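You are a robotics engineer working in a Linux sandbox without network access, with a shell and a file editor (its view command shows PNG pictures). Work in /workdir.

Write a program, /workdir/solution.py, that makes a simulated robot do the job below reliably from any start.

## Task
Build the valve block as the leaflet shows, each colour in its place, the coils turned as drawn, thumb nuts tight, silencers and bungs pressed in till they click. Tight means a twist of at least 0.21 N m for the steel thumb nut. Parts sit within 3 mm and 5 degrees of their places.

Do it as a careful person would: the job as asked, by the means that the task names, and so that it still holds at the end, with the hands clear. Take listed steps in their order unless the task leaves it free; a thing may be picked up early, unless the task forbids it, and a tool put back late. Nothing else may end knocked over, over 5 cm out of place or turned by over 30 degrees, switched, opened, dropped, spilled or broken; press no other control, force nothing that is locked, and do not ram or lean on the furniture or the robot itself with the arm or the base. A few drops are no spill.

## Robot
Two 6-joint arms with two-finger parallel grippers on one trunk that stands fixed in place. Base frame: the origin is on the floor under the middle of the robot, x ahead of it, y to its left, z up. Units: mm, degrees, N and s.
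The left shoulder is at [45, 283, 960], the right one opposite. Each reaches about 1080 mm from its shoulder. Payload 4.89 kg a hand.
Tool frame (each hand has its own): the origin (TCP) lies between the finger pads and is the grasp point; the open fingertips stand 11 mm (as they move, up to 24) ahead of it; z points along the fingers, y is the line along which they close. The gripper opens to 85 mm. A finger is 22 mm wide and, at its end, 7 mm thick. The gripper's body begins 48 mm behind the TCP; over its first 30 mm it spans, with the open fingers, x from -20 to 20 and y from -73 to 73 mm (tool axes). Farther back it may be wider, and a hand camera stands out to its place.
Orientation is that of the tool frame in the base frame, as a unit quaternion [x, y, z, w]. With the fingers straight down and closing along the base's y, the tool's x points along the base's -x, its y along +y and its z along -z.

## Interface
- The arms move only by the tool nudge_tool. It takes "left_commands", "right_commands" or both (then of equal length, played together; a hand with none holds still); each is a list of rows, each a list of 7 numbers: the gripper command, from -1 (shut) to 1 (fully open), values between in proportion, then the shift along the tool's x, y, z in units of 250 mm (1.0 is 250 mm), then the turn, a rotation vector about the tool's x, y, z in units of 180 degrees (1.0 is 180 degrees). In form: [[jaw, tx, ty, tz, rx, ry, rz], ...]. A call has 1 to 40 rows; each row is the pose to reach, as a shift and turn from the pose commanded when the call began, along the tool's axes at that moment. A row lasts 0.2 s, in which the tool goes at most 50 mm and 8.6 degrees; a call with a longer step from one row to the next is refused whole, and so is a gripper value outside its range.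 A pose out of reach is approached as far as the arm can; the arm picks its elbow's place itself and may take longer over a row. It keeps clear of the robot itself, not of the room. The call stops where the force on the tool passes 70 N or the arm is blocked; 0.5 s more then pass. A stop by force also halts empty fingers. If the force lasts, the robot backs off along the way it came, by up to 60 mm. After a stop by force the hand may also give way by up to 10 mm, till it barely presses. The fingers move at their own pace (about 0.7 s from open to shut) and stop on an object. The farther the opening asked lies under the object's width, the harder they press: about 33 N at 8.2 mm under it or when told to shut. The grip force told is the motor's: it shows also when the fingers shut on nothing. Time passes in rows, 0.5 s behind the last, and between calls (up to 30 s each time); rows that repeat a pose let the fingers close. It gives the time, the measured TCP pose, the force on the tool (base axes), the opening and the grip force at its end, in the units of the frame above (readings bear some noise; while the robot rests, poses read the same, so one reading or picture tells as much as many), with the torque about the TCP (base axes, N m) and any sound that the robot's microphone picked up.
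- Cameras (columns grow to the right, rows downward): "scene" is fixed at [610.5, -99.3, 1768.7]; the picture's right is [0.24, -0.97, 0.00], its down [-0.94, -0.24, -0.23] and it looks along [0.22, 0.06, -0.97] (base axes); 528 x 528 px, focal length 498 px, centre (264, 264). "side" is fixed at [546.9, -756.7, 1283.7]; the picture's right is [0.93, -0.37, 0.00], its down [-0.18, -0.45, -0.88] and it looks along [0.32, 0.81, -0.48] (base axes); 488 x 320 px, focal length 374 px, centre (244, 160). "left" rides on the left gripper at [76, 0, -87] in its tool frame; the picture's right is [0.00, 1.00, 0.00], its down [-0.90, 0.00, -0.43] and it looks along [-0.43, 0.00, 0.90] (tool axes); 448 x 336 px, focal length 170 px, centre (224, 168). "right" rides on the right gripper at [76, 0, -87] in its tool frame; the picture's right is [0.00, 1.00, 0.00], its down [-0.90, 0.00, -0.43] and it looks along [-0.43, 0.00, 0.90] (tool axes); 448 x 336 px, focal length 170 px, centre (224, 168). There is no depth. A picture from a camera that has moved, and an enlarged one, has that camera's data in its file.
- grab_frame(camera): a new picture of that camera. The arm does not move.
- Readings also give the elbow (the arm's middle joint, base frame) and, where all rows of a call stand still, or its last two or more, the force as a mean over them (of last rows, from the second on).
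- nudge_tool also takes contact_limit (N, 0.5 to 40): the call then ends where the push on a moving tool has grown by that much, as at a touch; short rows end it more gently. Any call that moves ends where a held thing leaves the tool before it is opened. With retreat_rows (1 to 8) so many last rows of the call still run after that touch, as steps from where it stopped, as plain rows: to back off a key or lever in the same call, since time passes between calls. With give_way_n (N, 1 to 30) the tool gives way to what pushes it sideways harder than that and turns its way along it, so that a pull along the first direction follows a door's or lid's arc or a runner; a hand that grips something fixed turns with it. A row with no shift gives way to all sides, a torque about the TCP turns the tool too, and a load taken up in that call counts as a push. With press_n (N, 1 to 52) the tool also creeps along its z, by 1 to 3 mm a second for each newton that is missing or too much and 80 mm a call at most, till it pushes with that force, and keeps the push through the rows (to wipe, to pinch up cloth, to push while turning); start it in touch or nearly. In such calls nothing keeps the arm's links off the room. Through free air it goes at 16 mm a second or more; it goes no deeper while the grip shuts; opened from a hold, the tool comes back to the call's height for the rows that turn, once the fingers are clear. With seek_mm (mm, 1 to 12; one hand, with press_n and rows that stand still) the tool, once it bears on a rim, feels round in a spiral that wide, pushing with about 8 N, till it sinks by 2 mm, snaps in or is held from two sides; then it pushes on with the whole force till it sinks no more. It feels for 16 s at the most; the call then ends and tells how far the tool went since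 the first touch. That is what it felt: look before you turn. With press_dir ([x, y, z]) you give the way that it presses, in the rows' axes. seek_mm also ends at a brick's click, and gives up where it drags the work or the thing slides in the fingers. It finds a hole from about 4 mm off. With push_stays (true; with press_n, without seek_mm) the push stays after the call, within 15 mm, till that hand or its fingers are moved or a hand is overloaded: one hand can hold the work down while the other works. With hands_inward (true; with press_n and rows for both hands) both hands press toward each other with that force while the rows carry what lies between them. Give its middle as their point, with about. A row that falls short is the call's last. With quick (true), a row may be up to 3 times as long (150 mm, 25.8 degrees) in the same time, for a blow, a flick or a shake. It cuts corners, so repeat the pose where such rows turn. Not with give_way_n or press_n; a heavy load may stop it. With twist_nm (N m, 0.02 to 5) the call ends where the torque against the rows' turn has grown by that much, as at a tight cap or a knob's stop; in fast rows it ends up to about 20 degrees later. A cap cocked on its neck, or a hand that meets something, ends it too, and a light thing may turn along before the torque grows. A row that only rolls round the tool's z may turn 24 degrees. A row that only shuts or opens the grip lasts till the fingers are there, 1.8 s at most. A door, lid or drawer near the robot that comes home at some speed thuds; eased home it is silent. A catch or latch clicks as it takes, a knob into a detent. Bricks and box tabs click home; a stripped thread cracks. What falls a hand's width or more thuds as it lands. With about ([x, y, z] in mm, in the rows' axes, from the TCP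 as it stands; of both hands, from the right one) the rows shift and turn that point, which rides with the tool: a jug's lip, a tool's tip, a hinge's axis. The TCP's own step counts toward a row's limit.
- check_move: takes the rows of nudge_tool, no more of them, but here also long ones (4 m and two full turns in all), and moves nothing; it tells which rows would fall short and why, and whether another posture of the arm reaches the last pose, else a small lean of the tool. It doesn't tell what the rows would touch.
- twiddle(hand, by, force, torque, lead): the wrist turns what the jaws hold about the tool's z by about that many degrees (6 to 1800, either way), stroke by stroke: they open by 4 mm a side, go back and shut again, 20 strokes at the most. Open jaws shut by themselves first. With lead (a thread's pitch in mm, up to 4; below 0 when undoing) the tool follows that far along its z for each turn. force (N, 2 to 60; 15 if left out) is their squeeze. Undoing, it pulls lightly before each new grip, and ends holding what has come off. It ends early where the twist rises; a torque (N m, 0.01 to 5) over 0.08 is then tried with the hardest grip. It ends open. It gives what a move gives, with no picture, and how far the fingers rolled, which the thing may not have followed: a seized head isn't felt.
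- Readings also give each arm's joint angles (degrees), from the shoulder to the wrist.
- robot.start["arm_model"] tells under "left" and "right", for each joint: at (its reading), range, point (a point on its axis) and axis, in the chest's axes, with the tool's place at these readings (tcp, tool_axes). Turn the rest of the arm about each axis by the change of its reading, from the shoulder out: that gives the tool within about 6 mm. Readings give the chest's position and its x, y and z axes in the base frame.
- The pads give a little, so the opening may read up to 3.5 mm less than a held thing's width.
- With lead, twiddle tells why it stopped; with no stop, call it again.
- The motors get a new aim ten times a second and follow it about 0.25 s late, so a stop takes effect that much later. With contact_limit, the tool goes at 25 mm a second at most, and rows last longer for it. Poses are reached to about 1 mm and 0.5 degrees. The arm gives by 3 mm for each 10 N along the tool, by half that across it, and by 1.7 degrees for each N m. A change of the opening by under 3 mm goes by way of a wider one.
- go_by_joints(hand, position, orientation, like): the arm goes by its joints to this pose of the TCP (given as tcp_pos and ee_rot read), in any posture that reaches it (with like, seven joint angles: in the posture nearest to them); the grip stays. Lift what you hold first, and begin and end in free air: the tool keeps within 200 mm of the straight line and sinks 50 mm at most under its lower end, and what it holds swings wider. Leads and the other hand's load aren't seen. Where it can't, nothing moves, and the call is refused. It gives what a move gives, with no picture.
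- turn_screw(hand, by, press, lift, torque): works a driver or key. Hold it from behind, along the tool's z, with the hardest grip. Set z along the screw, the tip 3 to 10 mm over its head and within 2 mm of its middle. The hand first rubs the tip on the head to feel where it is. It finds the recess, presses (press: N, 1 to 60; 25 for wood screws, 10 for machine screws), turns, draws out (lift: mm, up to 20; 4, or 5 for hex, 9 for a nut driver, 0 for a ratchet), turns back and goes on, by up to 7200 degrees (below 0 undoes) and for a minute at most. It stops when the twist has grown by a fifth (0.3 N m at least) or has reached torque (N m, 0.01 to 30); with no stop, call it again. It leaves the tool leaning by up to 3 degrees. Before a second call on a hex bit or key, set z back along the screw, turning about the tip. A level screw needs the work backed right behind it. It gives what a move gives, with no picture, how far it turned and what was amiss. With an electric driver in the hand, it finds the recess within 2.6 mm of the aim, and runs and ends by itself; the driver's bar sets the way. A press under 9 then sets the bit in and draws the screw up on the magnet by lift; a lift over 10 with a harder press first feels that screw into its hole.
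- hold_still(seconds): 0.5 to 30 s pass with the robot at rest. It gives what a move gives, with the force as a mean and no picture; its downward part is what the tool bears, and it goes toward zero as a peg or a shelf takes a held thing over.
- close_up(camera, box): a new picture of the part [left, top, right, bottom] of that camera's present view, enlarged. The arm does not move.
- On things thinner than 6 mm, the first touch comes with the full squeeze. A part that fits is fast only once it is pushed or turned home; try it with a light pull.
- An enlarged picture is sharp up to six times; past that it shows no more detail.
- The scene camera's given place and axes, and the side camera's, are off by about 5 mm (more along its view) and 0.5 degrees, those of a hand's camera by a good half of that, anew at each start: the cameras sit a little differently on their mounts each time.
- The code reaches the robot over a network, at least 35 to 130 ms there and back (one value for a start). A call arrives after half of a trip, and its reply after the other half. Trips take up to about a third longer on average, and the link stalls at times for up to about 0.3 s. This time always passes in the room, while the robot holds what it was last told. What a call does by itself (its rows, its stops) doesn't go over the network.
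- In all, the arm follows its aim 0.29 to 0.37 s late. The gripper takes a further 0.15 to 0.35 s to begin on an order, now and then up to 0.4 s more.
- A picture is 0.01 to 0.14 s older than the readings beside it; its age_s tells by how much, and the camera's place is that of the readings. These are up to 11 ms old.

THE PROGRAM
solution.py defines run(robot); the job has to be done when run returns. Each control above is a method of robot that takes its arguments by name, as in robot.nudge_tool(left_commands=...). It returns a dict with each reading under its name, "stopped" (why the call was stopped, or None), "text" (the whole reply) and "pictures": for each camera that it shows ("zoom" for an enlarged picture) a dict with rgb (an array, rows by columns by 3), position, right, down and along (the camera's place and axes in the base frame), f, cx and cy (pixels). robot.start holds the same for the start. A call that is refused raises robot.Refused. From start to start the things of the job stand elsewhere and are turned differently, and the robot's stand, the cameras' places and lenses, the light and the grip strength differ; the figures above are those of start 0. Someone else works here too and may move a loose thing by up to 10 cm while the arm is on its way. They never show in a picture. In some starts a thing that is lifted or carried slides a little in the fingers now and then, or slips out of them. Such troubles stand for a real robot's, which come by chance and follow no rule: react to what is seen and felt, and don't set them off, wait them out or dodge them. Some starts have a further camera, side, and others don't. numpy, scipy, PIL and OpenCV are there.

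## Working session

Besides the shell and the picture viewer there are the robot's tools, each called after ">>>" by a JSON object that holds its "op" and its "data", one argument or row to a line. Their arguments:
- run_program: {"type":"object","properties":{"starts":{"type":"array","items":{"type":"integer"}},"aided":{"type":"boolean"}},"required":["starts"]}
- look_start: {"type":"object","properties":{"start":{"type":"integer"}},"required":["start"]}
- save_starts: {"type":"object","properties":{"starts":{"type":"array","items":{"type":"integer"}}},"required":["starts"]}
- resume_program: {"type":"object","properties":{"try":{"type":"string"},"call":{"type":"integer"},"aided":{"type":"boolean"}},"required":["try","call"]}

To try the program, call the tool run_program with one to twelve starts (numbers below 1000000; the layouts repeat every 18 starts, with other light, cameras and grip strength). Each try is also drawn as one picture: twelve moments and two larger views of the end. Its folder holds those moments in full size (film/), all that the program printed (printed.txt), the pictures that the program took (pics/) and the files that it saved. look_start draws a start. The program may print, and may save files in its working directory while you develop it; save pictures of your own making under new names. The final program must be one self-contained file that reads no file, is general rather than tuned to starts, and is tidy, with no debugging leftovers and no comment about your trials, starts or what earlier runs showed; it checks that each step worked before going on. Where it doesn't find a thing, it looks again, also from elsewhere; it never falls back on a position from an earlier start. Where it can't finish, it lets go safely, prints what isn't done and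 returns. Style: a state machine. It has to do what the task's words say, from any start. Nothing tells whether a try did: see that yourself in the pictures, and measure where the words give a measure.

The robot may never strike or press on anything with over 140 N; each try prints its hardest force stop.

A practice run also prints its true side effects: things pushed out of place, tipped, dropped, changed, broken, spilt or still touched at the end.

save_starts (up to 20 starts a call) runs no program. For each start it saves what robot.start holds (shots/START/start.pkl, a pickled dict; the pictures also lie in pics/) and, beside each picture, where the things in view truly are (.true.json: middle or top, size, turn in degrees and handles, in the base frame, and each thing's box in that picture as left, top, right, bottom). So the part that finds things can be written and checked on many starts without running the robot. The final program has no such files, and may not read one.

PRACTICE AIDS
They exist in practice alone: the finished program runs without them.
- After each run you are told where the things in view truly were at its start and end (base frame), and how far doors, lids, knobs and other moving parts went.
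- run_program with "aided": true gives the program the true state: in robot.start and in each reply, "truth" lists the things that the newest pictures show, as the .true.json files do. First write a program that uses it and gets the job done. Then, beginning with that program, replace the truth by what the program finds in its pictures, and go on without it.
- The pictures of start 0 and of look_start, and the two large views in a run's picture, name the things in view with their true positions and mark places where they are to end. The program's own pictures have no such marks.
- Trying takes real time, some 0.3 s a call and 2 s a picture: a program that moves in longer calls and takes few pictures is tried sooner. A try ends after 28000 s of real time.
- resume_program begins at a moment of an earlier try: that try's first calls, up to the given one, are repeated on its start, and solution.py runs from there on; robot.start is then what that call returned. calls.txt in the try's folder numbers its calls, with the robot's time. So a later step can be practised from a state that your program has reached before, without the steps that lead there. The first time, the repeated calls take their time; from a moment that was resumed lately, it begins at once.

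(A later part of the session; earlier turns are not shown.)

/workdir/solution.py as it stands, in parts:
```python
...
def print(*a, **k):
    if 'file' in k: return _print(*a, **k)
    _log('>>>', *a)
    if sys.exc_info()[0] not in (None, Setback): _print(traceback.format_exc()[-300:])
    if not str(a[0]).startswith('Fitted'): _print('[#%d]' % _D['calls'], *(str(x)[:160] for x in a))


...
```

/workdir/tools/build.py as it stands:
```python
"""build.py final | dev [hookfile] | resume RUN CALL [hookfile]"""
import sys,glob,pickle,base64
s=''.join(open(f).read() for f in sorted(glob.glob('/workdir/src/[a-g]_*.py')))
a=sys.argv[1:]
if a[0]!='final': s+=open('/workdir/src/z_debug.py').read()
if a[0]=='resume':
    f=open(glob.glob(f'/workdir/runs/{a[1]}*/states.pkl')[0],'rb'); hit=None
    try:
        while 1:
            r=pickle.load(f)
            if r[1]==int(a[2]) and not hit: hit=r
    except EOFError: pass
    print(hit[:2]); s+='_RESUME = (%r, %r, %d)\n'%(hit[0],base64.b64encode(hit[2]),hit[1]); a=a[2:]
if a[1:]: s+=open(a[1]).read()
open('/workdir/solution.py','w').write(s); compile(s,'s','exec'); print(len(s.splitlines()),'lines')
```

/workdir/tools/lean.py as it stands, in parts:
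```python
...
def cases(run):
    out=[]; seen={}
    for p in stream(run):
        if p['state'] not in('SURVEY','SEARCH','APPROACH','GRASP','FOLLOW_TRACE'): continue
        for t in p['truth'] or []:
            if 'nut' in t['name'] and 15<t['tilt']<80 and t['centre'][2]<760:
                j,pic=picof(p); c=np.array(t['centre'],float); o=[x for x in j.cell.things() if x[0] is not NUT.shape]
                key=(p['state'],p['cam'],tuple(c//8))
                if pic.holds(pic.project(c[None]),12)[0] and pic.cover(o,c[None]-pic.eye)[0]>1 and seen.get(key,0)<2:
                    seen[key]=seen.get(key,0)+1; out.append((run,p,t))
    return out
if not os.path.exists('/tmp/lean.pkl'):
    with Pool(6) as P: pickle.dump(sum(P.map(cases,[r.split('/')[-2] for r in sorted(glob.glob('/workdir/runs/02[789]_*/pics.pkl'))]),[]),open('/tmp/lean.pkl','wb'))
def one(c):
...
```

>>> {"op": "run_program", "data": {
  "starts": [200,187,208,219],
  "aided": true
}}

```text
start 200: the program ran to its end; ended at 1155 s after 530 calls; force stops 0; side effects: none; picture: runs/029_start200/film.png
truly, at the start (base frame, mm): red air valve middle [887.0, 320.0, 774.0], turned -56.0 degrees; solenoid coil middle [936.0, -21.0, 753.0], turned 147.0 degrees; blue air valve middle [685.0, 302.0, 774.0], turned 32.0 degrees; solenoid coil middle [679.0, -3.0, 753.0], turned -133.0 degrees; blue air valve middle [807.0, 155.0, 774.0], turned 105.0 degrees; solenoid coil middle [840.0, -352.0, 753.0], turned 77.0 degrees; green air valve middle [850.0, 229.0, 774.0], turned 99.0 degrees; solenoid coil middle [655.0, -246.0, 753.0], turned -126.0 degrees; yellow clamp bar middle [943.0, -290.0, 758.0], turned -90.0 degrees; steel thumb nut middle [710.0, -133.0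, 747.0], turned 98.0 degrees; steel thumb nut middle [854.0, -238.0, 747.0], turned -7.0 degrees; bronze silencer middle [953.0, 269.0, 764.0], turned -90.0 degrees; bronze silencer middle [953.0, 223.0, 764.0], turned -90.0 degrees; orange port bung middle [953.0, 177.0, 758.0], turned -90.0 degrees; orange port bung middle [953.0, 131.0, 758.0], turned -90.0 degrees
truly, at the end (base frame, mm): red air valve middle [887.0, 320.0, 774.0], turned -56.0 degrees; solenoid coil middle [936.0, -21.0, 753.0], turned 147.0 degrees; blue air valve middle [685.0, 302.0, 774.0], turned 32.0 degrees; solenoid coil middle [679.0, -3.0, 753.0], turned -133.0 degrees; blue air valve middle [807.0, 155.0, 774.0], turned 105.0 degrees; solenoid coil middle [840.0, -352.0, 753.0], turned 77.0 degrees; green air valve middle [850.0, 229.0, 774.0], turned 99.0 degrees; solenoid coil middle [655.0, -246.0, 753.0], turned -126.0 degrees; yellow clamp bar middle [840.0, -49.0, 830.0], turned -90.0 degrees; steel thumb nut middle [877.0, -28.0, 751.0], turned 58.0 degrees; steel thumb nut middle [786.0, -187.0, 754.0], turned -180.0 degrees; bronze silencer middle [953.0, 269.0, 764.0], turned -90.0 degrees; bronze silencer middle [953.0, 223.0, 764.0], turned -90.0 degrees; orange port bung middle [953.0, 177.0, 758.0], turned -90.0 degrees; orange port bung middle [953.0, 131.0, 758.0], turned -90.0 degrees
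[#87] L 45 1
[#195] L 75 2
[#269] L 45 1
[#273] GRASP: the thumb nut is not in the fingers
[#289] L 45 3
[#440] PUT_DOWN: the thumb nut has turned too far in the fingers
[#481] L 75 1
[#530] fitted 1 t 1068.2 real 1580

start 187: the program ran to its end; ended at 1149 s after 526 calls; force stops 0; side effects: none; picture: runs/029_start187/film.png
truly, at the start (base frame, mm): red air valve middle [669.0, 342.0, 774.0], turned 178.0 degrees; solenoid coil middle [1042.0, 71.0, 753.0], turned -12.0 degrees; blue air valve middle [794.0, 7.0, 774.0], turned 143.0 degrees; solenoid coil middle [747.0, 359.0, 753.0], turned -162.0 degrees; blue air valve middle [814.0, 296.0, 774.0], turned -163.0 degrees; solenoid coil middle [751.0, 283.0, 753.0], turned -90.0 degrees; green air valve middle [691.0, 84.0, 774.0], turned -91.0 degrees; solenoid coil middle [893.0, 348.0, 753.0], turned 127.0 degrees; yellow clamp bar middle [990.0, 293.0, 758.0], turned 0.0 degrees; steel thumb nut middle [1067.0, 353.0, 747.0], turned -43.0 degrees; steel thumb nut middle [881.0, 71.0, 747.0], turned 2.0 degrees; bronze silencer middle [431.0, 303.0, 764.0], turned 0.0 degrees; bronze silencer middle [477.0, 303.0, 764.0], turned 0.0 degrees; orange port bung middle [523.0, 303.0, 758.0], turned 0.0 degrees; orange port bung middle [569.0, 303.0, 758.0], turned 0.0 degrees; valve block leaflet middle [749.0, 511.0, 873.0], turned 0.0 degrees
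truly, at the end (base frame, mm): red air valve middle [669.0, 342.0, 774.0], turned 178.0 degrees; solenoid coil middle [1042.0, 71.0, 753.0], turned -12.0 degrees; blue air valve middle [794.0, 7.0, 774.0], turned 143.0 degrees; solenoid coil middle [747.0, 359.0, 753.0], turned -162.0 degrees; blue air valve middle [814.0, 296.0, 774.0], turned -163.0 degrees; solenoid coil middle [751.0, 283.0, 753.0], turned -90.0 degrees; green air valve middle [691.0, 84.0, 774.0], turned -91.0 degrees; solenoid coil middle [893.0, 348.0, 753.0], turned 127.0 degrees; yellow clamp bar middle [751.0, 190.0, 830.0], turned 0.0 degrees; steel thumb nut middle [783.0, 224.0, 754.0], turned 159.0 degrees; steel thumb nut middle [758.0, 98.0, 754.0], turned -1.0 degrees; bronze silencer middle [431.0, 303.0, 764.0], turned 0.0 degrees; bronze silencer middle [477.0, 303.0, 764.0], turned 0.0 degrees; orange port bung middle [523.0, 303.0, 758.0], turned 0.0 degrees; orange port bung middle [569.0, 303.0, 758.0], turned 0.0 degrees
[#81] L 70 2
[#182] L 75 0
[#228] L 70 3
[#320] L 75 4
[#421] L 45 2
[#463] L 70 3
[#526] fitted 1 t 1032.3 real 1638

start 208: the program ran to its end; ended at 1053 s after 454 calls; force stops 0; side effects: none; picture: runs/029_start208/film.png
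truly, at the start (base frame, mm): red air valve middle [551.0, 155.0, 774.0], turned 122.0 degrees; solenoid coil middle [904.0, -485.0, 753.0], turned -124.0 degrees; blue air valve middle [626.0, -90.0, 774.0], turned 74.0 degrees; solenoid coil middle [755.0, -402.0, 753.0], turned -90.0 degrees; blue air valve middle [561.0, -12.0, 774.0], turned -93.0 degrees; solenoid coil middle [1046.0, -392.0, 753.0], turned -104.0 degrees; green air valve middle [856.0, -76.0, 774.0], turned 22.0 degrees; solenoid coil middle [736.0, -289.0, 753.0], turned 37.0 degrees; yellow clamp bar middle [1049.0, -281.0, 758.0], turned -45.0 degrees; steel thumb nut middle [946.0, -106.0, 747.0], turned -54.0 degrees; steel thumb nut middle [956.0, -541.0, 747.0], turned -65.0 degrees; bronze silencer middle [660.0, 122.0, 764.0], turned -45.0 degrees; bronze silencer middle [693.0, 89.0, 764.0], turned -45.0 degrees; orange port bung middle [725.0, 57.0, 758.0], turned -45.0 degrees; orange port bung middle [758.0, 24.0, 758.0], turned -45.0 degrees
truly, at the end (base frame, mm): red air valve middle [551.0, 155.0, 774.0], turned 122.0 degrees; solenoid coil middle [904.0, -485.0, 753.0], turned -124.0 degrees; blue air valve middle [626.0, -90.0, 774.0], turned 74.0 degrees; solenoid coil middle [755.0, -402.0, 753.0], turned -90.0 degrees; blue air valve middle [561.0, -12.0, 774.0], turned -93.0 degrees; solenoid coil middle [1046.0, -392.0, 753.0], turned -104.0 degrees; green air valve middle [856.0, -76.0, 774.0], turned 22.0 degrees; solenoid coil middle [736.0, -289.0, 753.0], turned 37.0 degrees; yellow clamp bar middle [807.0, -185.0, 830.0], turned -45.0 degrees; steel thumb nut middle [901.0, -339.0, 747.0], turned -40.0 degrees; steel thumb nut middle [547.0, -143.0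, 747.0], turned 0.0 degrees; bronze silencer middle [660.0, 122.0, 764.0], turned -45.0 degrees; bronze silencer middle [693.0, 89.0, 764.0], turned -45.0 degrees; orange port bung middle [725.0, 57.0, 758.0], turned -45.0 degrees; orange port bung middle [758.0, 24.0, 758.0], turned -45.0 degrees
[#93] L 45 1
[#155] L 70 1
[#198] L 45 2
[#245] L 55 0
[#293] L 75 0
[#395] L 75 0
[#454] fitted 1 t 1053.2 real 1367

start 219: the program ran to its end; ended at 1105 s after 499 calls; force stops 0; side effects: none; picture: runs/029_start219/film.png
truly, at the start (base frame, mm): red air valve middle [684.0, 33.0, 774.0], turned 8.0 degrees; solenoid coil middle [971.0, -46.0, 753.0], turned -135.0 degrees; blue air valve middle [655.0, 231.0, 774.0], turned -136.0 degrees; solenoid coil middle [687.0, -36.0, 753.0], turned 176.0 degrees; blue air valve middle [881.0, 32.0, 774.0], turned -174.0 degrees; solenoid coil middle [760.0, -290.0, 753.0], turned -123.0 degrees; green air valve middle [699.0, -97.0, 774.0], turned 111.0 degrees; solenoid coil middle [893.0, -89.0, 753.0], turned -33.0 degrees; yellow clamp bar middle [943.0, -290.0, 758.0], turned -90.0 degrees; steel thumb nut middle [701.0, -161.0, 747.0], turned 170.0 degrees; steel thumb nut middle [822.0, -419.0, 747.0], turned -73.0 degrees; bronze silencer middle [953.0, 269.0, 764.0], turned -90.0 degrees; bronze silencer middle [953.0, 223.0, 764.0], turned -90.0 degrees; orange port bung middle [953.0, 177.0, 758.0], turned -90.0 degrees; orange port bung middle [953.0, 131.0, 758.0], turned -90.0 degrees
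truly, at the end (base frame, mm): red air valve middle [684.0, 33.0, 774.0], turned 8.0 degrees; solenoid coil middle [971.0, -46.0, 753.0], turned -135.0 degrees; blue air valve middle [655.0, 231.0, 774.0], turned -136.0 degrees; solenoid coil middle [687.0, -36.0, 753.0], turned 176.0 degrees; blue air valve middle [732.0, 155.0, 774.0], turned -180.0 degrees; solenoid coil middle [760.0, -290.0, 753.0], turned -123.0 degrees; green air valve middle [699.0, -97.0, 774.0], turned 111.0 degrees; solenoid coil middle [671.0, -244.0, 753.0], turned 0.0 degrees; yellow clamp bar middle [840.0, -50.0, 830.0], turned 90.0 degrees; steel thumb nut middle [784.0, -189.0, 754.0], turned 179.0 degrees; steel thumb nut middle [821.0, 170.0, 747.0], turned 20.0 degrees; bronze silencer middle [953.0, 269.0, 764.0], turned -90.0 degrees; bronze silencer middle [953.0, 223.0, 764.0], turned -90.0 degrees; orange port bung middle [953.0, 177.0, 758.0], turned -90.0 degrees; orange port bung middle [953.0, 131.0, 758.0], turned -90.0 degrees; valve block leaflet middle [1172.0, -36.0, 873.0], turned -86.0 degrees
[#124] L 55 3
[#234] L 55 1
[#285] L 70 1
[#332] L 45 2
[#438] L 75 1
[#483] L 55 0
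[#499] fitted 1 t 1105.1 real 1360
```

```bash
cd /workdir; cp /tmp/final_026.py solution.py; python - <<'E'
import glob,re,numpy as np
for f in sorted(glob.glob('runs/029_*/log.txt')):
    st='';out=[]
    for l in open(f):
        if l.startswith('== '): st=l.split()[1]; n=l.split()[2]
        if l.startswith('== GRASP'): k=l
        if l.startswith('>>> L '): out.append('\n  L%s/%s:'%tuple(l.split()[2:4])); skip=1
        if st=='GRASP' and 'truth' in l and 'nut' in k and out:
            if skip: skip=0; continue
            out.append(n+' t'+l.split(']')[1].split()[1])
    print(f[5:-8],' '.join(out).replace('\n ',' |'))
E
sed -i "s/02\[789\]_/029_/; s/seen.get(key,0)<2/seen.get(key,0)<1 and p['cam']!='side' and p['state']!='GRASP'/; s/15<t\['tilt'\]<80/15<t['tilt']<86/" tools/lean.py; mv /tmp/lean.pkl /tmp/lean0.pkl; OMP_NUM_THREADS=1 python tools/lean.py
```

```text
029_start187  | L70/2: #157 t63  | L75/0: #206 t0  | L70/3: #294 t62  | L75/4: #399 t90  | L45/2: #442 t41  | L70/3:
029_start200  | L45/1: #149 t0 #168 t33  | L75/2:  | L45/1:  | L45/3: #403 t38 #414 t90 #431 t90 #457 t90  | L75/1:
029_start208  | L45/1: #134 t0  | L70/1: #177 t38  | L45/2: #221 t37  | L55/0: #272 t43  | L75/0: #372 t90  | L75/0: #417 t90 #435 t90
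029_start219  | L55/3: #186 t34 #206 t0  | L55/1: #256 t49  | L70/1: #307 t57  | L45/2: #414 t1  | L75/1: #460 t33  | L55/0:
28
```

View /tmp/a.png

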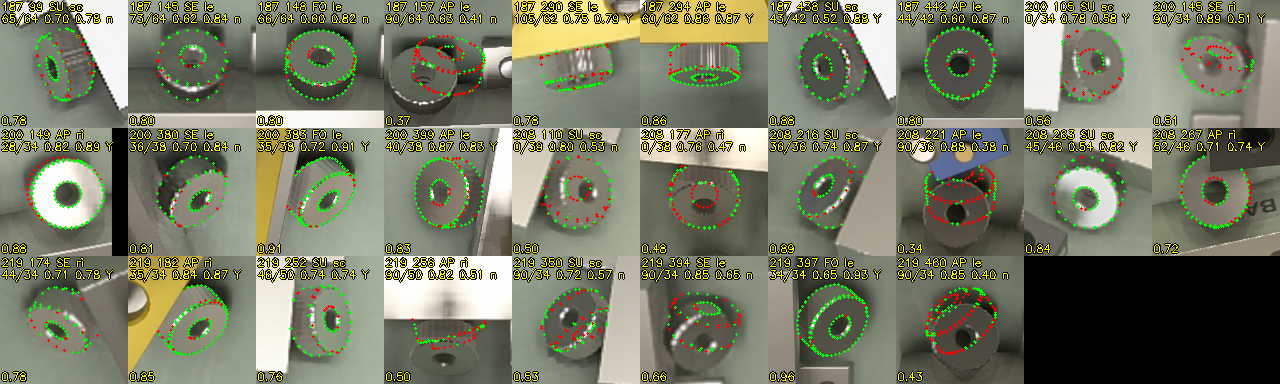

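```bash
cd /workdir; python tools/build.py final; awk 'length>120{print FILENAME": "FNR}' solution.py; python -m pyflakes solution.py 2>&1 | head -5; python -c "import solution"; cp solution.py /tmp/final_030.py; rm -rf /tmp/src_030; cp -r src /tmp/src_030; diff /tmp/final_026.py solution.py | grep -c '^[<>]'; python -c "
print([n - n % 18 + l for n, l in zip(range(31000, 43000, 1000), (15, 0, 7, 10, 3, 17, 8, 12, 5, 1, 14, 9))])"
```

```text
2480 lines
python3.13: No module named pyflakes
90
[31011, 31986, 33001, 33994, 34995, 36017, 36998, 38010, 38993, 39997, 41000, 42003]
```

>>> {"op": "run_program", "data": {
  "starts": [31011,31986,33001,33994,34995,36017,36998,38010,38993,39997,41000,42003]
}}

```text
start 31011: the program ran to its end; ended at 1081 s after 449 calls; force stops 0; side effects: none; picture: runs/030_start31011/film.png
truly, at the start (base frame, mm): red air valve middle [812.0, 317.0, 774.0], turned -41.0 degrees; solenoid coil middle [833.0, -531.0, 753.0], turned 101.0 degrees; blue air valve middle [726.0, -171.0, 774.0], turned 131.0 degrees; solenoid coil middle [768.0, -381.0, 753.0], turned 100.0 degrees; blue air valve middle [939.0, -146.0, 774.0], turned 65.0 degrees; solenoid coil middle [731.0, -262.0, 753.0], turned 99.0 degrees; green air valve middle [772.0, 87.0, 774.0], turned -86.0 degrees; solenoid coil middle [837.0, -478.0, 753.0], turned 0.0 degrees; yellow clamp bar middle [943.0, -340.0, 758.0], turned -90.0 degrees; steel thumb nut middle [870.0, -317.0, 747.0], turned 109.0 degrees; steel thumb nut middle [766.0, -446.0, 747.0], turned 93.0 degrees; bronze silencer middle [953.0, 219.0, 764.0], turned -90.0 degrees; bronze silencer middle [953.0, 173.0, 764.0], turned -90.0 degrees; orange port bung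 middle [953.0, 127.0, 758.0], turned -90.0 degrees; orange port bung middle [953.0, 81.0, 758.0], turned -90.0 degrees
truly, at the end (base frame, mm): red air valve middle [833.0, -31.0, 804.0], turned -90.0 degrees; solenoid coil middle [846.0, -123.0, 813.0], turned -90.0 degrees; blue air valve middle [833.0, -123.0, 804.0], turned -90.0 degrees; solenoid coil middle [846.0, -31.0, 813.0], turned -90.0 degrees; blue air valve middle [833.0, -77.0, 804.0], turned -90.0 degrees; solenoid coil middle [846.0, -76.0, 813.0], turned -90.0 degrees; green air valve middle [833.0, -169.0, 804.0], turned -90.0 degrees; solenoid coil middle [846.0, -169.0, 813.0], turned -90.0 degrees; yellow clamp bar middle [841.0, -99.0, 830.0], turned 90.0 degrees; steel thumb nut middle [840.0, -206.0, 842.0], turned -6.0 degrees; steel thumb nut middle [840.0, 6.0, 842.0], turned 124.0 degrees; bronze silencer middle [780.0, -22.0, 779.0], turned -60.0 degrees; bronze silencer middle [780.0, -178.0, 779.0], turned -105.0 degrees; orange port bung middle [780.0, -126.0, 772.0], turned -89.0 degrees; orange port bung middle [780.0, -74.0, 772.0], turned -105.0 degrees
Fitted: red valve
Fitted: blue valve
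Fitted: blue valve
Fitted: green valve
Fitted: coil
Fitted: coil
Fitted: coil
GRASP: the coil is not in the fingers
Fitted: coil
Fitted: clamp bar
Fitted: thumb nut
Fitted: thumb nut
Fitted: silencer
Fitted: silencer
Fitted: bung
Fitted: bung
The valve block is built.

start 31986: the program ran to its end; ended at 1222 s after 530 calls; force stops 0; side effects: none; picture: runs/030_start31986/film.png
truly, at the start (base frame, mm): red air valve middle [803.0, 288.0, 774.0], turned 169.0 degrees; solenoid coil middle [1007.0, -173.0, 753.0], turned -15.0 degrees; blue air valve middle [695.0, 83.0, 774.0], turned 166.0 degrees; solenoid coil middle [843.0, -190.0, 753.0], turned 70.0 degrees; blue air valve middle [1084.0, 219.0, 774.0], turned 22.0 degrees; solenoid coil middle [945.0, 63.0, 753.0], turned -61.0 degrees; green air valve middle [831.0, 198.0, 774.0], turned 146.0 degrees; solenoid coil middle [647.0, -210.0, 753.0], turned 122.0 degrees; yellow clamp bar middle [943.0, -240.0, 758.0], turned -90.0 degrees; steel thumb nut middle [881.0, -354.0, 747.0], turned -39.0 degrees; steel thumb nut middle [973.0, -9.0, 747.0], turned 99.0 degrees; bronze silencer middle [953.0, 319.0, 764.0], turned -90.0 degrees; bronze silencer middle [953.0, 273.0, 764.0], turned -90.0 degrees; orange port bung middle [953.0, 227.0, 758.0], turned -90.0 degrees; orange port bung middle [953.0, 181.0, 758.0], turned -90.0 degrees
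truly, at the end (base frame, mm): red air valve middle [833.0, 69.0, 804.0], turned -90.0 degrees; solenoid coil middle [846.0, -22.0, 813.0], turned -91.0 degrees; blue air valve middle [833.0, 23.0, 804.0], turned -90.0 degrees; solenoid coil middle [847.0, 23.0, 813.0], turned -90.0 degrees; blue air valve middle [833.0, -23.0, 804.0], turned -90.0 degrees; solenoid coil middle [846.0, -69.0, 813.0], turned -91.0 degrees; green air valve middle [833.0, -69.0, 804.0], turned -91.0 degrees; solenoid coil middle [846.0, 68.0, 813.0], turned -90.0 degrees; yellow clamp bar middle [840.0, 1.0, 830.0], turned -90.0 degrees; steel thumb nut middle [840.0, 106.0, 842.0], turned -138.0 degrees; steel thumb nut middle [840.0, -106.0, 842.0], turned 63.0 degrees; bronze silencer middle [780.0, -78.0, 779.0], turned -46.0 degrees; bronze silencer middle [780.0, 78.0, 779.0], turned -31.0 degrees; orange port bung middle [780.0, -26.0, 772.0], turned -61.0 degrees; orange port bung middle [780.0, 26.0, 772.0], turned -104.0 degrees
Fitted: red valve
Fitted: blue valve
Fitted: blue valve
Fitted: green valve
Fitted: coil
Fitted: coil
Fitted: coil
Fitted: coil
Fitted: clamp bar
Fitted: thumb nut
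CARRY: the thumb nut is not in the fingers
Fitted: thumb nut
Fitted: silencer
Fitted: silencer
Fitted: bung
Fitted: bung
The valve block is built.

start 33001: the program ran to its end; ended at 1187 s after 521 calls; force stops 0; side effects: none; picture: runs/030_start33001/film.png
truly, at the start (base frame, mm): red air valve middle [669.0, 342.0, 774.0], turned 178.0 degrees; solenoid coil middle [1042.0, 72.0, 753.0], turned -12.0 degrees; blue air valve middle [794.0, 7.0, 774.0], turned 143.0 degrees; solenoid coil middle [747.0, 359.0, 753.0], turned -162.0 degrees; blue air valve middle [814.0, 297.0, 774.0], turned -163.0 degrees; solenoid coil middle [751.0, 283.0, 753.0], turned -90.0 degrees; green air valve middle [691.0, 85.0, 774.0], turned -91.0 degrees; solenoid coil middle [893.0, 348.0, 753.0], turned 127.0 degrees; yellow clamp bar middle [990.0, 293.0, 758.0], turned 0.0 degrees; steel thumb nut middle [1066.0, 353.0, 747.0], turned -43.0 degrees; steel thumb nut middle [881.0, 72.0, 747.0], turned 2.0 degrees; bronze silencer middle [431.0, 303.0, 764.0], turned 0.0 degrees; bronze silencer middle [477.0, 303.0, 764.0], turned 0.0 degrees; orange port bung middle [523.0, 303.0, 758.0], turned 0.0 degrees; orange port bung middle [569.0, 303.0, 758.0], turned 0.0 degrees; valve block leaflet middle [749.0, 511.0, 873.0], turned 0.0 degrees
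truly, at the end (base frame, mm): red air valve middle [681.0, 183.0, 804.0], turned 0.0 degrees; solenoid coil middle [819.0, 196.0, 813.0], turned 0.0 degrees; blue air valve middle [727.0, 183.0, 804.0], turned 0.0 degrees; solenoid coil middle [773.0, 196.0, 813.0], turned 0.0 degrees; blue air valve middle [773.0, 183.0, 804.0], turned 0.0 degrees; solenoid coil middle [681.0, 196.0, 813.0], turned 0.0 degrees; green air valve middle [819.0, 183.0, 804.0], turned 0.0 degrees; solenoid coil middle [727.0, 196.0, 813.0], turned -1.0 degrees; yellow clamp bar middle [750.0, 190.0, 830.0], turned 0.0 degrees; steel thumb nut middle [856.0, 190.0, 842.0], turned -117.0 degrees; steel thumb nut middle [644.0, 190.0, 842.0], turned 78.0 degrees; bronze silencer middle [672.0, 130.0, 778.0], turned -15.0 degrees; bronze silencer middle [828.0, 130.0, 778.0], turned -165.0 degrees; orange port bung middle [724.0, 130.0, 772.0], turned -90.0 degrees; orange port bung middle [776.0, 130.0, 772.0], turned -151.0 degrees
Fitted: red valve
Fitted: blue valve
Fitted: blue valve
Fitted: green valve
Fitted: coil
Fitted: coil
Fitted: coil
Fitted: coil
Fitted: clamp bar
Fitted: thumb nut
Fitted: thumb nut
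Fitted: silencer
Fitted: silencer
Fitted: bung
Fitted: bung
The valve block is built.

start 33994: the program ran to its end; ended at 1180 s after 485 calls; force stops 0; side effects: none; picture: runs/030_start33994/film.png
truly, at the start (base frame, mm): red air valve middle [551.0, 155.0, 774.0], turned 122.0 degrees; solenoid coil middle [904.0, -485.0, 753.0], turned -124.0 degrees; blue air valve middle [626.0, -90.0, 774.0], turned 74.0 degrees; solenoid coil middle [755.0, -402.0, 753.0], turned -90.0 degrees; blue air valve middle [561.0, -12.0, 774.0], turned -93.0 degrees; solenoid coil middle [1046.0, -392.0, 753.0], turned -104.0 degrees; green air valve middle [856.0, -76.0, 774.0], turned 22.0 degrees; solenoid coil middle [736.0, -289.0, 753.0], turned 37.0 degrees; yellow clamp bar middle [1049.0, -281.0, 758.0], turned -45.0 degrees; steel thumb nut middle [946.0, -106.0, 747.0], turned -54.0 degrees; steel thumb nut middle [956.0, -541.0, 747.0], turned -65.0 degrees; bronze silencer middle [660.0, 122.0, 764.0], turned -45.0 degrees; bronze silencer middle [693.0, 89.0, 764.0], turned -45.0 degrees; orange port bung middle [725.0, 57.0, 758.0], turned -45.0 degrees; orange port bung middle [758.0, 24.0, 758.0], turned -45.0 degrees
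truly, at the end (base frame, mm): red air valve middle [752.0, -140.0, 804.0], turned -45.0 degrees; solenoid coil middle [761.0, -130.0, 813.0], turned -45.0 degrees; blue air valve middle [785.0, -172.0, 804.0], turned -45.0 degrees; solenoid coil middle [794.0, -163.0, 813.0], turned -45.0 degrees; blue air valve middle [817.0, -205.0, 804.0], turned -45.0 degrees; solenoid coil middle [859.0, -229.0, 813.0], turned -45.0 degrees; green air valve middle [850.0, -238.0, 804.0], turned -45.0 degrees; solenoid coil middle [827.0, -196.0, 813.0], turned -45.0 degrees; yellow clamp bar middle [806.0, -185.0, 830.0], turned -45.0 degrees; steel thumb nut middle [731.0, -109.0, 842.0], turned -81.0 degrees; steel thumb nut middle [881.0, -259.0, 842.0], turned -84.0 degrees; bronze silencer middle [819.0, -281.0, 779.0], turned -106.0 degrees; bronze silencer middle [709.0, -171.0, 779.0], turned 105.0 degrees; orange port bung middle [782.0, -245.0, 772.0], turned 0.0 degrees; orange port bung middle [745.0, -208.0, 772.0], turned 45.0 degrees
Fitted: red valve
Fitted: blue valve
Fitted: blue valve
Fitted: green valve
Fitted: coil
Fitted: coil
Fitted: coil
Fitted: coil
Fitted: clamp bar
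GRASP: the thumb nut is not in the fingers
Fitted: thumb nut
Fitted: thumb nut
Fitted: silencer
Fitted: silencer
Fitted: bung
Fitted: bung
The valve block is built.

start 34995: the program ran to its end; ended at 1158 s after 502 calls; force stops 0; side effects: none; picture: runs/030_start34995/film.png
truly, at the start (base frame, mm): red air valve middle [684.0, 34.0, 774.0], turned 8.0 degrees; solenoid coil middle [971.0, -46.0, 753.0], turned -135.0 degrees; blue air valve middle [655.0, 232.0, 774.0], turned -136.0 degrees; solenoid coil middle [687.0, -35.0, 753.0], turned 176.0 degrees; blue air valve middle [881.0, 32.0, 774.0], turned -174.0 degrees; solenoid coil middle [760.0, -289.0, 753.0], turned -123.0 degrees; green air valve middle [699.0, -97.0, 774.0], turned 111.0 degrees; solenoid coil middle [893.0, -89.0, 753.0], turned -33.0 degrees; yellow clamp bar middle [943.0, -290.0, 758.0], turned -90.0 degrees; steel thumb nut middle [701.0, -160.0, 747.0], turned 170.0 degrees; steel thumb nut middle [823.0, -418.0, 747.0], turned -73.0 degrees; bronze silencer middle [953.0, 269.0, 764.0], turned -90.0 degrees; bronze silencer middle [953.0, 223.0, 764.0], turned -90.0 degrees; orange port bung middle [953.0, 177.0, 758.0], turned -90.0 degrees; orange port bung middle [953.0, 131.0, 758.0], turned -90.0 degrees
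truly, at the end (base frame, mm): red air valve middle [833.0, 19.0, 804.0], turned -90.0 degrees; solenoid coil middle [846.0, -119.0, 813.0], turned -90.0 degrees; blue air valve middle [833.0, -27.0, 804.0], turned -90.0 degrees; solenoid coil middle [846.0, -27.0, 813.0], turned -90.0 degrees; blue air valve middle [833.0, -72.0, 804.0], turned -90.0 degrees; solenoid coil middle [846.0, 19.0, 813.0], turned -90.0 degrees; green air valve middle [833.0, -119.0, 804.0], turned -90.0 degrees; solenoid coil middle [846.0, -73.0, 813.0], turned -90.0 degrees; yellow clamp bar middle [840.0, -51.0, 830.0], turned 90.0 degrees; steel thumb nut middle [840.0, 56.0, 842.0], turned 140.0 degrees; steel thumb nut middle [840.0, -156.0, 842.0], turned 155.0 degrees; bronze silencer middle [780.0, 28.0, 779.0], turned -120.0 degrees; bronze silencer middle [780.0, -128.0, 779.0], turned -74.0 degrees; orange port bung middle [780.0, -24.0, 772.0], turned -105.0 degrees; orange port bung middle [780.0, -76.0, 772.0], turned -90.0 degrees
Fitted: red valve
Fitted: blue valve
Fitted: blue valve
Fitted: green valve
Fitted: coil
GRASP: the coil is not in the fingers
Fitted: coil
Fitted: coil
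Fitted: coil
Fitted: clamp bar
Fitted: thumb nut
Fitted: thumb nut
Fitted: silencer
Fitted: silencer
Fitted: bung
Fitted: bung
The valve block is built.

start 36017: the program ran to its end; ended at 1131 s after 458 calls; force stops 0; side effects: none; picture: runs/030_start36017/film.png
truly, at the start (base frame, mm): red air valve middle [403.0, -28.0, 774.0], turned 50.0 degrees; solenoid coil middle [763.0, -436.0, 753.0], turned 144.0 degrees; blue air valve middle [769.0, -126.0, 774.0], turned -14.0 degrees; solenoid coil middle [841.0, -547.0, 753.0], turned 139.0 degrees; blue air valve middle [600.0, -334.0, 774.0], turned -157.0 degrees; solenoid coil middle [1083.0, -510.0, 753.0], turned -29.0 degrees; green air valve middle [757.0, 75.0, 774.0], turned 22.0 degrees; solenoid coil middle [940.0, -443.0, 753.0], turned 143.0 degrees; yellow clamp bar middle [978.0, -351.0, 758.0], turned -45.0 degrees; steel thumb nut middle [906.0, -184.0, 747.0], turned -32.0 degrees; steel thumb nut middle [889.0, -413.0, 747.0], turned -66.0 degrees; bronze silencer middle [590.0, 51.0, 764.0], turned -45.0 degrees; bronze silencer middle [622.0, 18.0, 764.0], turned -45.0 degrees; orange port bung middle [655.0, -14.0, 758.0], turned -45.0 degrees; orange port bung middle [687.0, -47.0, 758.0], turned -45.0 degrees
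truly, at the end (base frame, mm): red air valve middle [681.0, -211.0, 804.0], turned -45.0 degrees; solenoid coil middle [690.0, -201.0, 813.0], turned -45.0 degrees; blue air valve middle [714.0, -243.0, 804.0], turned -44.0 degrees; solenoid coil middle [755.0, -267.0, 813.0], turned -45.0 degrees; blue air valve middle [747.0, -276.0, 804.0], turned -45.0 degrees; solenoid coil middle [788.0, -300.0, 813.0], turned -45.0 degrees; green air valve middle [779.0, -309.0, 804.0], turned -45.0 degrees; solenoid coil middle [724.0, -234.0, 813.0], turned -45.0 degrees; yellow clamp bar middle [736.0, -255.0, 830.0], turned -45.0 degrees; steel thumb nut middle [810.0, -330.0, 842.0], turned -40.0 degrees; steel thumb nut middle [660.0, -180.0, 842.0], turned -2.0 degrees; bronze silencer middle [748.0, -352.0, 779.0], turned 91.0 degrees; bronze silencer middle [638.0, -242.0, 779.0], turned -90.0 degrees; orange port bung middle [711.0, -315.0, 772.0], turned 45.0 degrees; orange port bung middle [675.0, -278.0, 772.0], turned -74.0 degrees
Fitted: red valve
Fitted: blue valve
Fitted: blue valve
Fitted: green valve
Fitted: coil
GRASP: the coil is not in the fingers
Fitted: coil
Fitted: coil
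Fitted: coil
Fitted: clamp bar
Fitted: thumb nut
Fitted: thumb nut
Fitted: silencer
Fitted: silencer
Fitted: bung
Fitted: bung
The valve block is built.

start 36998: the program ran to its end; ended at 1125 s after 468 calls; force stops 0; side effects: none; picture: runs/030_start36998/film.png
truly, at the start (base frame, mm): red air valve middle [844.0, 320.0, 774.0], turned 136.0 degrees; solenoid coil middle [1002.0, -25.0, 753.0], turned 2.0 degrees; blue air valve middle [693.0, -169.0, 774.0], turned 102.0 degrees; solenoid coil middle [658.0, -362.0, 753.0], turned -112.0 degrees; blue air valve middle [710.0, -92.0, 774.0], turned 106.0 degrees; solenoid coil middle [761.0, -247.0, 753.0], turned -59.0 degrees; green air valve middle [721.0, 185.0, 774.0], turned -54.0 degrees; solenoid coil middle [837.0, -446.0, 753.0], turned 36.0 degrees; yellow clamp bar middle [943.0, -340.0, 758.0], turned -90.0 degrees; steel thumb nut middle [646.0, -291.0, 747.0], turned 82.0 degrees; steel thumb nut middle [763.0, -322.0, 747.0], turned 21.0 degrees; bronze silencer middle [953.0, 219.0, 764.0], turned -90.0 degrees; bronze silencer middle [953.0, 173.0, 764.0], turned -90.0 degrees; orange port bung middle [953.0, 127.0, 758.0], turned -90.0 degrees; orange port bung middle [953.0, 81.0, 758.0], turned -90.0 degrees
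truly, at the end (base frame, mm): red air valve middle [833.0, -30.0, 804.0], turned -90.0 degrees; solenoid coil middle [846.0, -168.0, 813.0], turned -90.0 degrees; blue air valve middle [833.0, -123.0, 804.0], turned -90.0 degrees; solenoid coil middle [847.0, -76.0, 813.0], turned -90.0 degrees; blue air valve middle [833.0, -77.0, 804.0], turned -90.0 degrees; solenoid coil middle [847.0, -123.0, 813.0], turned -89.0 degrees; green air valve middle [833.0, -169.0, 804.0], turned -90.0 degrees; solenoid coil middle [846.0, -30.0, 813.0], turned -91.0 degrees; yellow clamp bar middle [840.0, -101.0, 830.0], turned 90.0 degrees; steel thumb nut middle [840.0, -206.0, 842.0], turned -4.0 degrees; steel thumb nut middle [840.0, 6.0, 842.0], turned 144.0 degrees; bronze silencer middle [780.0, -178.0, 778.0], turned -61.0 degrees; bronze silencer middle [780.0, -22.0, 779.0], turned -75.0 degrees; orange port bung middle [780.0, -74.0, 772.0], turned -30.0 degrees; orange port bung middle [780.0, -126.0, 772.0], turned -89.0 degrees
Fitted: red valve
Fitted: blue valve
Fitted: blue valve
Fitted: green valve
Fitted: coil
Fitted: coil
Fitted: coil
Fitted: coil
Fitted: clamp bar
Fitted: thumb nut
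Fitted: thumb nut
Fitted: silencer
Fitted: silencer
Fitted: bung
Fitted: bung
The valve block is built.

start 38010: the program ran to its end; ended at 1070 s after 453 calls; force stops 0; side effects: none; picture: runs/030_start38010/film.png
truly, at the start (base frame, mm): red air valve middle [849.0, -108.0, 774.0], turned 65.0 degrees; solenoid coil middle [968.0, -136.0, 753.0], turned -21.0 degrees; blue air valve middle [655.0, -64.0, 774.0], turned -64.0 degrees; solenoid coil middle [881.0, -204.0, 753.0], turned 45.0 degrees; blue air valve middle [915.0, -25.0, 774.0], turned 15.0 degrees; solenoid coil middle [821.0, -407.0, 753.0], turned 22.0 degrees; green air valve middle [476.0, 27.0, 774.0], turned -53.0 degrees; solenoid coil middle [887.0, -502.0, 753.0], turned -151.0 degrees; yellow clamp bar middle [1049.0, -281.0, 758.0], turned -45.0 degrees; steel thumb nut middle [1010.0, -384.0, 747.0], turned 153.0 degrees; steel thumb nut middle [753.0, -289.0, 747.0], turned -52.0 degrees; bronze silencer middle [660.0, 122.0, 764.0], turned -45.0 degrees; bronze silencer middle [693.0, 89.0, 764.0], turned -45.0 degrees; orange port bung middle [725.0, 57.0, 758.0], turned -45.0 degrees; orange port bung middle [758.0, 24.0, 758.0], turned -45.0 degrees
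truly, at the end (base frame, mm): red air valve middle [752.0, -140.0, 804.0], turned -45.0 degrees; solenoid coil middle [859.0, -228.0, 813.0], turned -45.0 degrees; blue air valve middle [785.0, -172.0, 804.0], turned -45.0 degrees; solenoid coil middle [794.0, -163.0, 813.0], turned -45.0 degrees; blue air valve middle [817.0, -205.0, 804.0], turned -45.0 degrees; solenoid coil middle [761.0, -131.0, 813.0], turned -46.0 degrees; green air valve middle [850.0, -237.0, 804.0], turned -45.0 degrees; solenoid coil middle [827.0, -196.0, 813.0], turned -45.0 degrees; yellow clamp bar middle [806.0, -185.0, 830.0], turned -45.0 degrees; steel thumb nut middle [881.0, -259.0, 842.0], turned 141.0 degrees; steel thumb nut middle [731.0, -109.0, 842.0], turned 8.0 degrees; bronze silencer middle [819.0, -281.0, 779.0], turned 30.0 degrees; bronze silencer middle [709.0, -171.0, 779.0], turned 45.0 degrees; orange port bung middle [745.0, -208.0, 772.0], turned 89.0 degrees; orange port bung middle [782.0, -245.0, 772.0], turned -104.0 degrees
Fitted: red valve
Fitted: blue valve
Fitted: blue valve
Fitted: green valve
Fitted: coil
Fitted: coil
Fitted: coil
Fitted: coil
Fitted: clamp bar
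Fitted: thumb nut
Fitted: thumb nut
Fitted: silencer
Fitted: silencer
Fitted: bung
Fitted: bung
The valve block is built.

start 38993: the program ran to its end; ended at 1220 s after 536 calls; force stops 0; side effects: none; picture: runs/030_start38993/film.png
truly, at the start (base frame, mm): red air valve middle [1037.0, 373.0, 774.0], turned -103.0 degrees; solenoid coil middle [993.0, 67.0, 753.0], turned 0.0 degrees; blue air valve middle [728.0, 21.0, 774.0], turned -27.0 degrees; solenoid coil middle [650.0, -10.0, 753.0], turned -98.0 degrees; blue air valve middle [735.0, 297.0, 774.0], turned -37.0 degrees; solenoid coil middle [659.0, -175.0, 753.0], turned -154.0 degrees; green air valve middle [823.0, 221.0, 774.0], turned -24.0 degrees; solenoid coil middle [976.0, -53.0, 753.0], turned -33.0 degrees; yellow clamp bar middle [943.0, -240.0, 758.0], turned -90.0 degrees; steel thumb nut middle [874.0, -296.0, 747.0], turned -76.0 degrees; steel thumb nut middle [887.0, -433.0, 747.0], turned -156.0 degrees; bronze silencer middle [953.0, 319.0, 764.0], turned -90.0 degrees; bronze silencer middle [953.0, 273.0, 764.0], turned -90.0 degrees; orange port bung middle [953.0, 227.0, 758.0], turned -90.0 degrees; orange port bung middle [953.0, 181.0, 758.0], turned -90.0 degrees
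truly, at the end (base frame, mm): red air valve middle [833.0, 70.0, 804.0], turned -90.0 degrees; solenoid coil middle [845.0, -68.0, 813.0], turned -90.0 degrees; blue air valve middle [833.0, -22.0, 804.0], turned -90.0 degrees; solenoid coil middle [846.0, 70.0, 813.0], turned -90.0 degrees; blue air valve middle [833.0, 24.0, 804.0], turned -90.0 degrees; solenoid coil middle [846.0, 23.0, 813.0], turned -90.0 degrees; green air valve middle [833.0, -68.0, 804.0], turned -90.0 degrees; solenoid coil middle [846.0, -22.0, 813.0], turned -90.0 degrees; yellow clamp bar middle [840.0, 1.0, 830.0], turned -90.0 degrees; steel thumb nut middle [840.0, 106.0, 842.0], turned -104.0 degrees; steel thumb nut middle [840.0, -106.0, 842.0], turned -139.0 degrees; bronze silencer middle [780.0, -78.0, 779.0], turned 14.0 degrees; bronze silencer middle [780.0, 78.0, 779.0], turned -15.0 degrees; orange port bung middle [780.0, -26.0, 772.0], turned -16.0 degrees; orange port bung middle [780.0, 26.0, 772.0], turned -105.0 degrees
Fitted: red valve
Fitted: blue valve
Fitted: blue valve
Fitted: green valve
Fitted: coil
Fitted: coil
GRASP: the coil is not in the fingers
Fitted: coil
Fitted: coil
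Fitted: clamp bar
Fitted: thumb nut
Fitted: thumb nut
Fitted: silencer
Fitted: silencer
Fitted: bung
Fitted: bung
The valve block is built.

start 39997: the program ran to its end; ended at 1129 s after 483 calls; force stops 0; side effects: none; picture: runs/030_start39997/film.png
truly, at the start (base frame, mm): red air valve middle [684.0, 83.0, 774.0], turned -153.0 degrees; solenoid coil middle [1001.0, -177.0, 753.0], turned -63.0 degrees; blue air valve middle [936.0, -14.0, 774.0], turned -97.0 degrees; solenoid coil middle [709.0, -89.0, 753.0], turned 129.0 degrees; blue air valve middle [822.0, 245.0, 774.0], turned 115.0 degrees; solenoid coil middle [1024.0, -345.0, 753.0], turned -38.0 degrees; green air valve middle [839.0, 170.0, 774.0], turned -117.0 degrees; solenoid coil middle [709.0, -288.0, 753.0], turned 60.0 degrees; yellow clamp bar middle [943.0, -290.0, 758.0], turned -90.0 degrees; steel thumb nut middle [829.0, -366.0, 747.0], turned 179.0 degrees; steel thumb nut middle [772.0, -428.0, 747.0], turned 91.0 degrees; bronze silencer middle [953.0, 269.0, 764.0], turned -90.0 degrees; bronze silencer middle [953.0, 223.0, 764.0], turned -90.0 degrees; orange port bung middle [953.0, 177.0, 758.0], turned -90.0 degrees; orange port bung middle [953.0, 131.0, 758.0], turned -90.0 degrees
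truly, at the end (base frame, mm): red air valve middle [833.0, 19.0, 804.0], turned -90.0 degrees; solenoid coil middle [846.0, -118.0, 813.0], turned -90.0 degrees; blue air valve middle [833.0, -73.0, 804.0], turned -90.0 degrees; solenoid coil middle [846.0, 19.0, 813.0], turned -90.0 degrees; blue air valve middle [833.0, -27.0, 804.0], turned -90.0 degrees; solenoid coil middle [846.0, -72.0, 813.0], turned -90.0 degrees; green air valve middle [833.0, -119.0, 804.0], turned -90.0 degrees; solenoid coil middle [846.0, -27.0, 813.0], turned -90.0 degrees; yellow clamp bar middle [841.0, -51.0, 830.0], turned -90.0 degrees; steel thumb nut middle [840.0, 56.0, 842.0], turned 170.0 degrees; steel thumb nut middle [840.0, -156.0, 842.0], turned 100.0 degrees; bronze silencer middle [780.0, 28.0, 779.0], turned -44.0 degrees; bronze silencer middle [780.0, -128.0, 779.0], turned -151.0 degrees; orange port bung middle [780.0, -24.0, 772.0], turned -62.0 degrees; orange port bung middle [780.0, -76.0, 772.0], turned -76.0 degrees
Fitted: red valve
Fitted: blue valve
Fitted: blue valve
Fitted: green valve
Fitted: coil
GRASP: the coil is not in the fingers
Fitted: coil
Fitted: coil
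Fitted: coil
Fitted: clamp bar
Fitted: thumb nut
Fitted: thumb nut
Fitted: silencer
Fitted: silencer
Fitted: bung
Fitted: bung
The valve block is built.

start 41000: the program ran to its end; ended at 1210 s after 483 calls; force stops 0; side effects: none; picture: runs/030_start41000/film.png
truly, at the start (base frame, mm): red air valve middle [587.0, -153.0, 774.0], turned 78.0 degrees; solenoid coil middle [1112.0, -218.0, 753.0], turned -42.0 degrees; blue air valve middle [838.0, -87.0, 774.0], turned 93.0 degrees; solenoid coil middle [746.0, -333.0, 753.0], turned -41.0 degrees; blue air valve middle [678.0, -266.0, 774.0], turned 24.0 degrees; solenoid coil middle [877.0, -426.0, 753.0], turned 178.0 degrees; green air valve middle [766.0, 234.0, 774.0], turned -99.0 degrees; solenoid coil middle [957.0, -328.0, 753.0], turned -129.0 degrees; yellow clamp bar middle [1049.0, -281.0, 758.0], turned -45.0 degrees; steel thumb nut middle [905.0, -181.0, 747.0], turned 111.0 degrees; steel thumb nut middle [976.0, -486.0, 747.0], turned -91.0 degrees; bronze silencer middle [660.0, 122.0, 764.0], turned -45.0 degrees; bronze silencer middle [693.0, 89.0, 764.0], turned -45.0 degrees; orange port bung middle [725.0, 57.0, 758.0], turned -45.0 degrees; orange port bung middle [758.0, 24.0, 758.0], turned -45.0 degrees
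truly, at the end (base frame, mm): red air valve middle [752.0, -140.0, 804.0], turned -45.0 degrees; solenoid coil middle [859.0, -228.0, 813.0], turned -43.0 degrees; blue air valve middle [785.0, -173.0, 804.0], turned -45.0 degrees; solenoid coil middle [761.0, -131.0, 813.0], turned -45.0 degrees; blue air valve middle [817.0, -205.0, 804.0], turned -45.0 degrees; solenoid coil middle [794.0, -164.0, 813.0], turned -45.0 degrees; green air valve middle [850.0, -237.0, 804.0], turned -45.0 degrees; solenoid coil middle [827.0, -195.0, 813.0], turned -45.0 degrees; yellow clamp bar middle [806.0, -184.0, 830.0], turned -45.0 degrees; steel thumb nut middle [731.0, -109.0, 842.0], turned 23.0 degrees; steel thumb nut middle [881.0, -259.0, 842.0], turned -117.0 degrees; bronze silencer middle [819.0, -281.0, 778.0], turned -30.0 degrees; bronze silencer middle [709.0, -171.0, 778.0], turned 61.0 degrees; orange port bung middle [782.0, -245.0, 772.0], turned -120.0 degrees; orange port bung middle [745.0, -208.0, 772.0], turned 30.0 degrees
Fitted: red valve
Fitted: blue valve
Fitted: blue valve
Fitted: green valve
Fitted: coil
Fitted: coil
Fitted: coil
GRASP: the coil is not seen between the fingers
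Fitted: coil
Fitted: clamp bar
Fitted: thumb nut
Fitted: thumb nut
Fitted: silencer
Fitted: silencer
Fitted: bung
Fitted: bung
The valve block is built.

start 42003: the program ran to its end; ended at 1126 s after 484 calls; force stops 0; side effects: none; picture: runs/030_start42003/film.png
truly, at the start (base frame, mm): red air valve middle [1067.0, 251.0, 774.0], turned -118.0 degrees; solenoid coil middle [732.0, -358.0, 753.0], turned -2.0 degrees; blue air valve middle [759.0, 288.0, 774.0], turned -165.0 degrees; solenoid coil middle [936.0, 66.0, 753.0], turned 121.0 degrees; blue air valve middle [692.0, 66.0, 774.0], turned -110.0 degrees; solenoid coil middle [790.0, -200.0, 753.0], turned 82.0 degrees; green air valve middle [760.0, 421.0, 774.0], turned 33.0 degrees; solenoid coil middle [874.0, -441.0, 753.0], turned 158.0 degrees; yellow clamp bar middle [943.0, -240.0, 758.0], turned -90.0 degrees; steel thumb nut middle [830.0, -336.0, 747.0], turned 61.0 degrees; steel thumb nut middle [814.0, -254.0, 747.0], turned -171.0 degrees; bronze silencer middle [953.0, 319.0, 764.0], turned -90.0 degrees; bronze silencer middle [953.0, 273.0, 764.0], turned -90.0 degrees; orange port bung middle [953.0, 227.0, 758.0], turned -90.0 degrees; orange port bung middle [953.0, 181.0, 758.0], turned -90.0 degrees
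truly, at the end (base frame, mm): red air valve middle [833.0, 69.0, 804.0], turned -90.0 degrees; solenoid coil middle [846.0, -22.0, 813.0], turned -90.0 degrees; blue air valve middle [833.0, -23.0, 804.0], turned -89.0 degrees; solenoid coil middle [845.0, 69.0, 813.0], turned -90.0 degrees; blue air valve middle [833.0, 23.0, 804.0], turned -90.0 degrees; solenoid coil middle [845.0, 22.0, 813.0], turned -90.0 degrees; green air valve middle [833.0, -69.0, 804.0], turned -91.0 degrees; solenoid coil middle [846.0, -70.0, 813.0], turned -90.0 degrees; yellow clamp bar middle [839.0, 1.0, 830.0], turned -90.0 degrees; steel thumb nut middle [840.0, 106.0, 842.0], turned 49.0 degrees; steel thumb nut middle [840.0, -106.0, 842.0], turned 162.0 degrees; bronze silencer middle [780.0, 78.0, 779.0], turned -59.0 degrees; bronze silencer middle [780.0, -78.0, 779.0], turned -61.0 degrees; orange port bung middle [780.0, -26.0, 772.0], turned -61.0 degrees; orange port bung middle [780.0, 26.0, 772.0], turned -60.0 degrees
Fitted: red valve
Fitted: blue valve
Fitted: blue valve
Fitted: green valve
Fitted: coil
Fitted: coil
Fitted: coil
Fitted: coil
Fitted: clamp bar
Fitted: thumb nut
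Fitted: thumb nut
Fitted: silencer
Fitted: silencer
Fitted: bung
Fitted: bung
The valve block is built.
```

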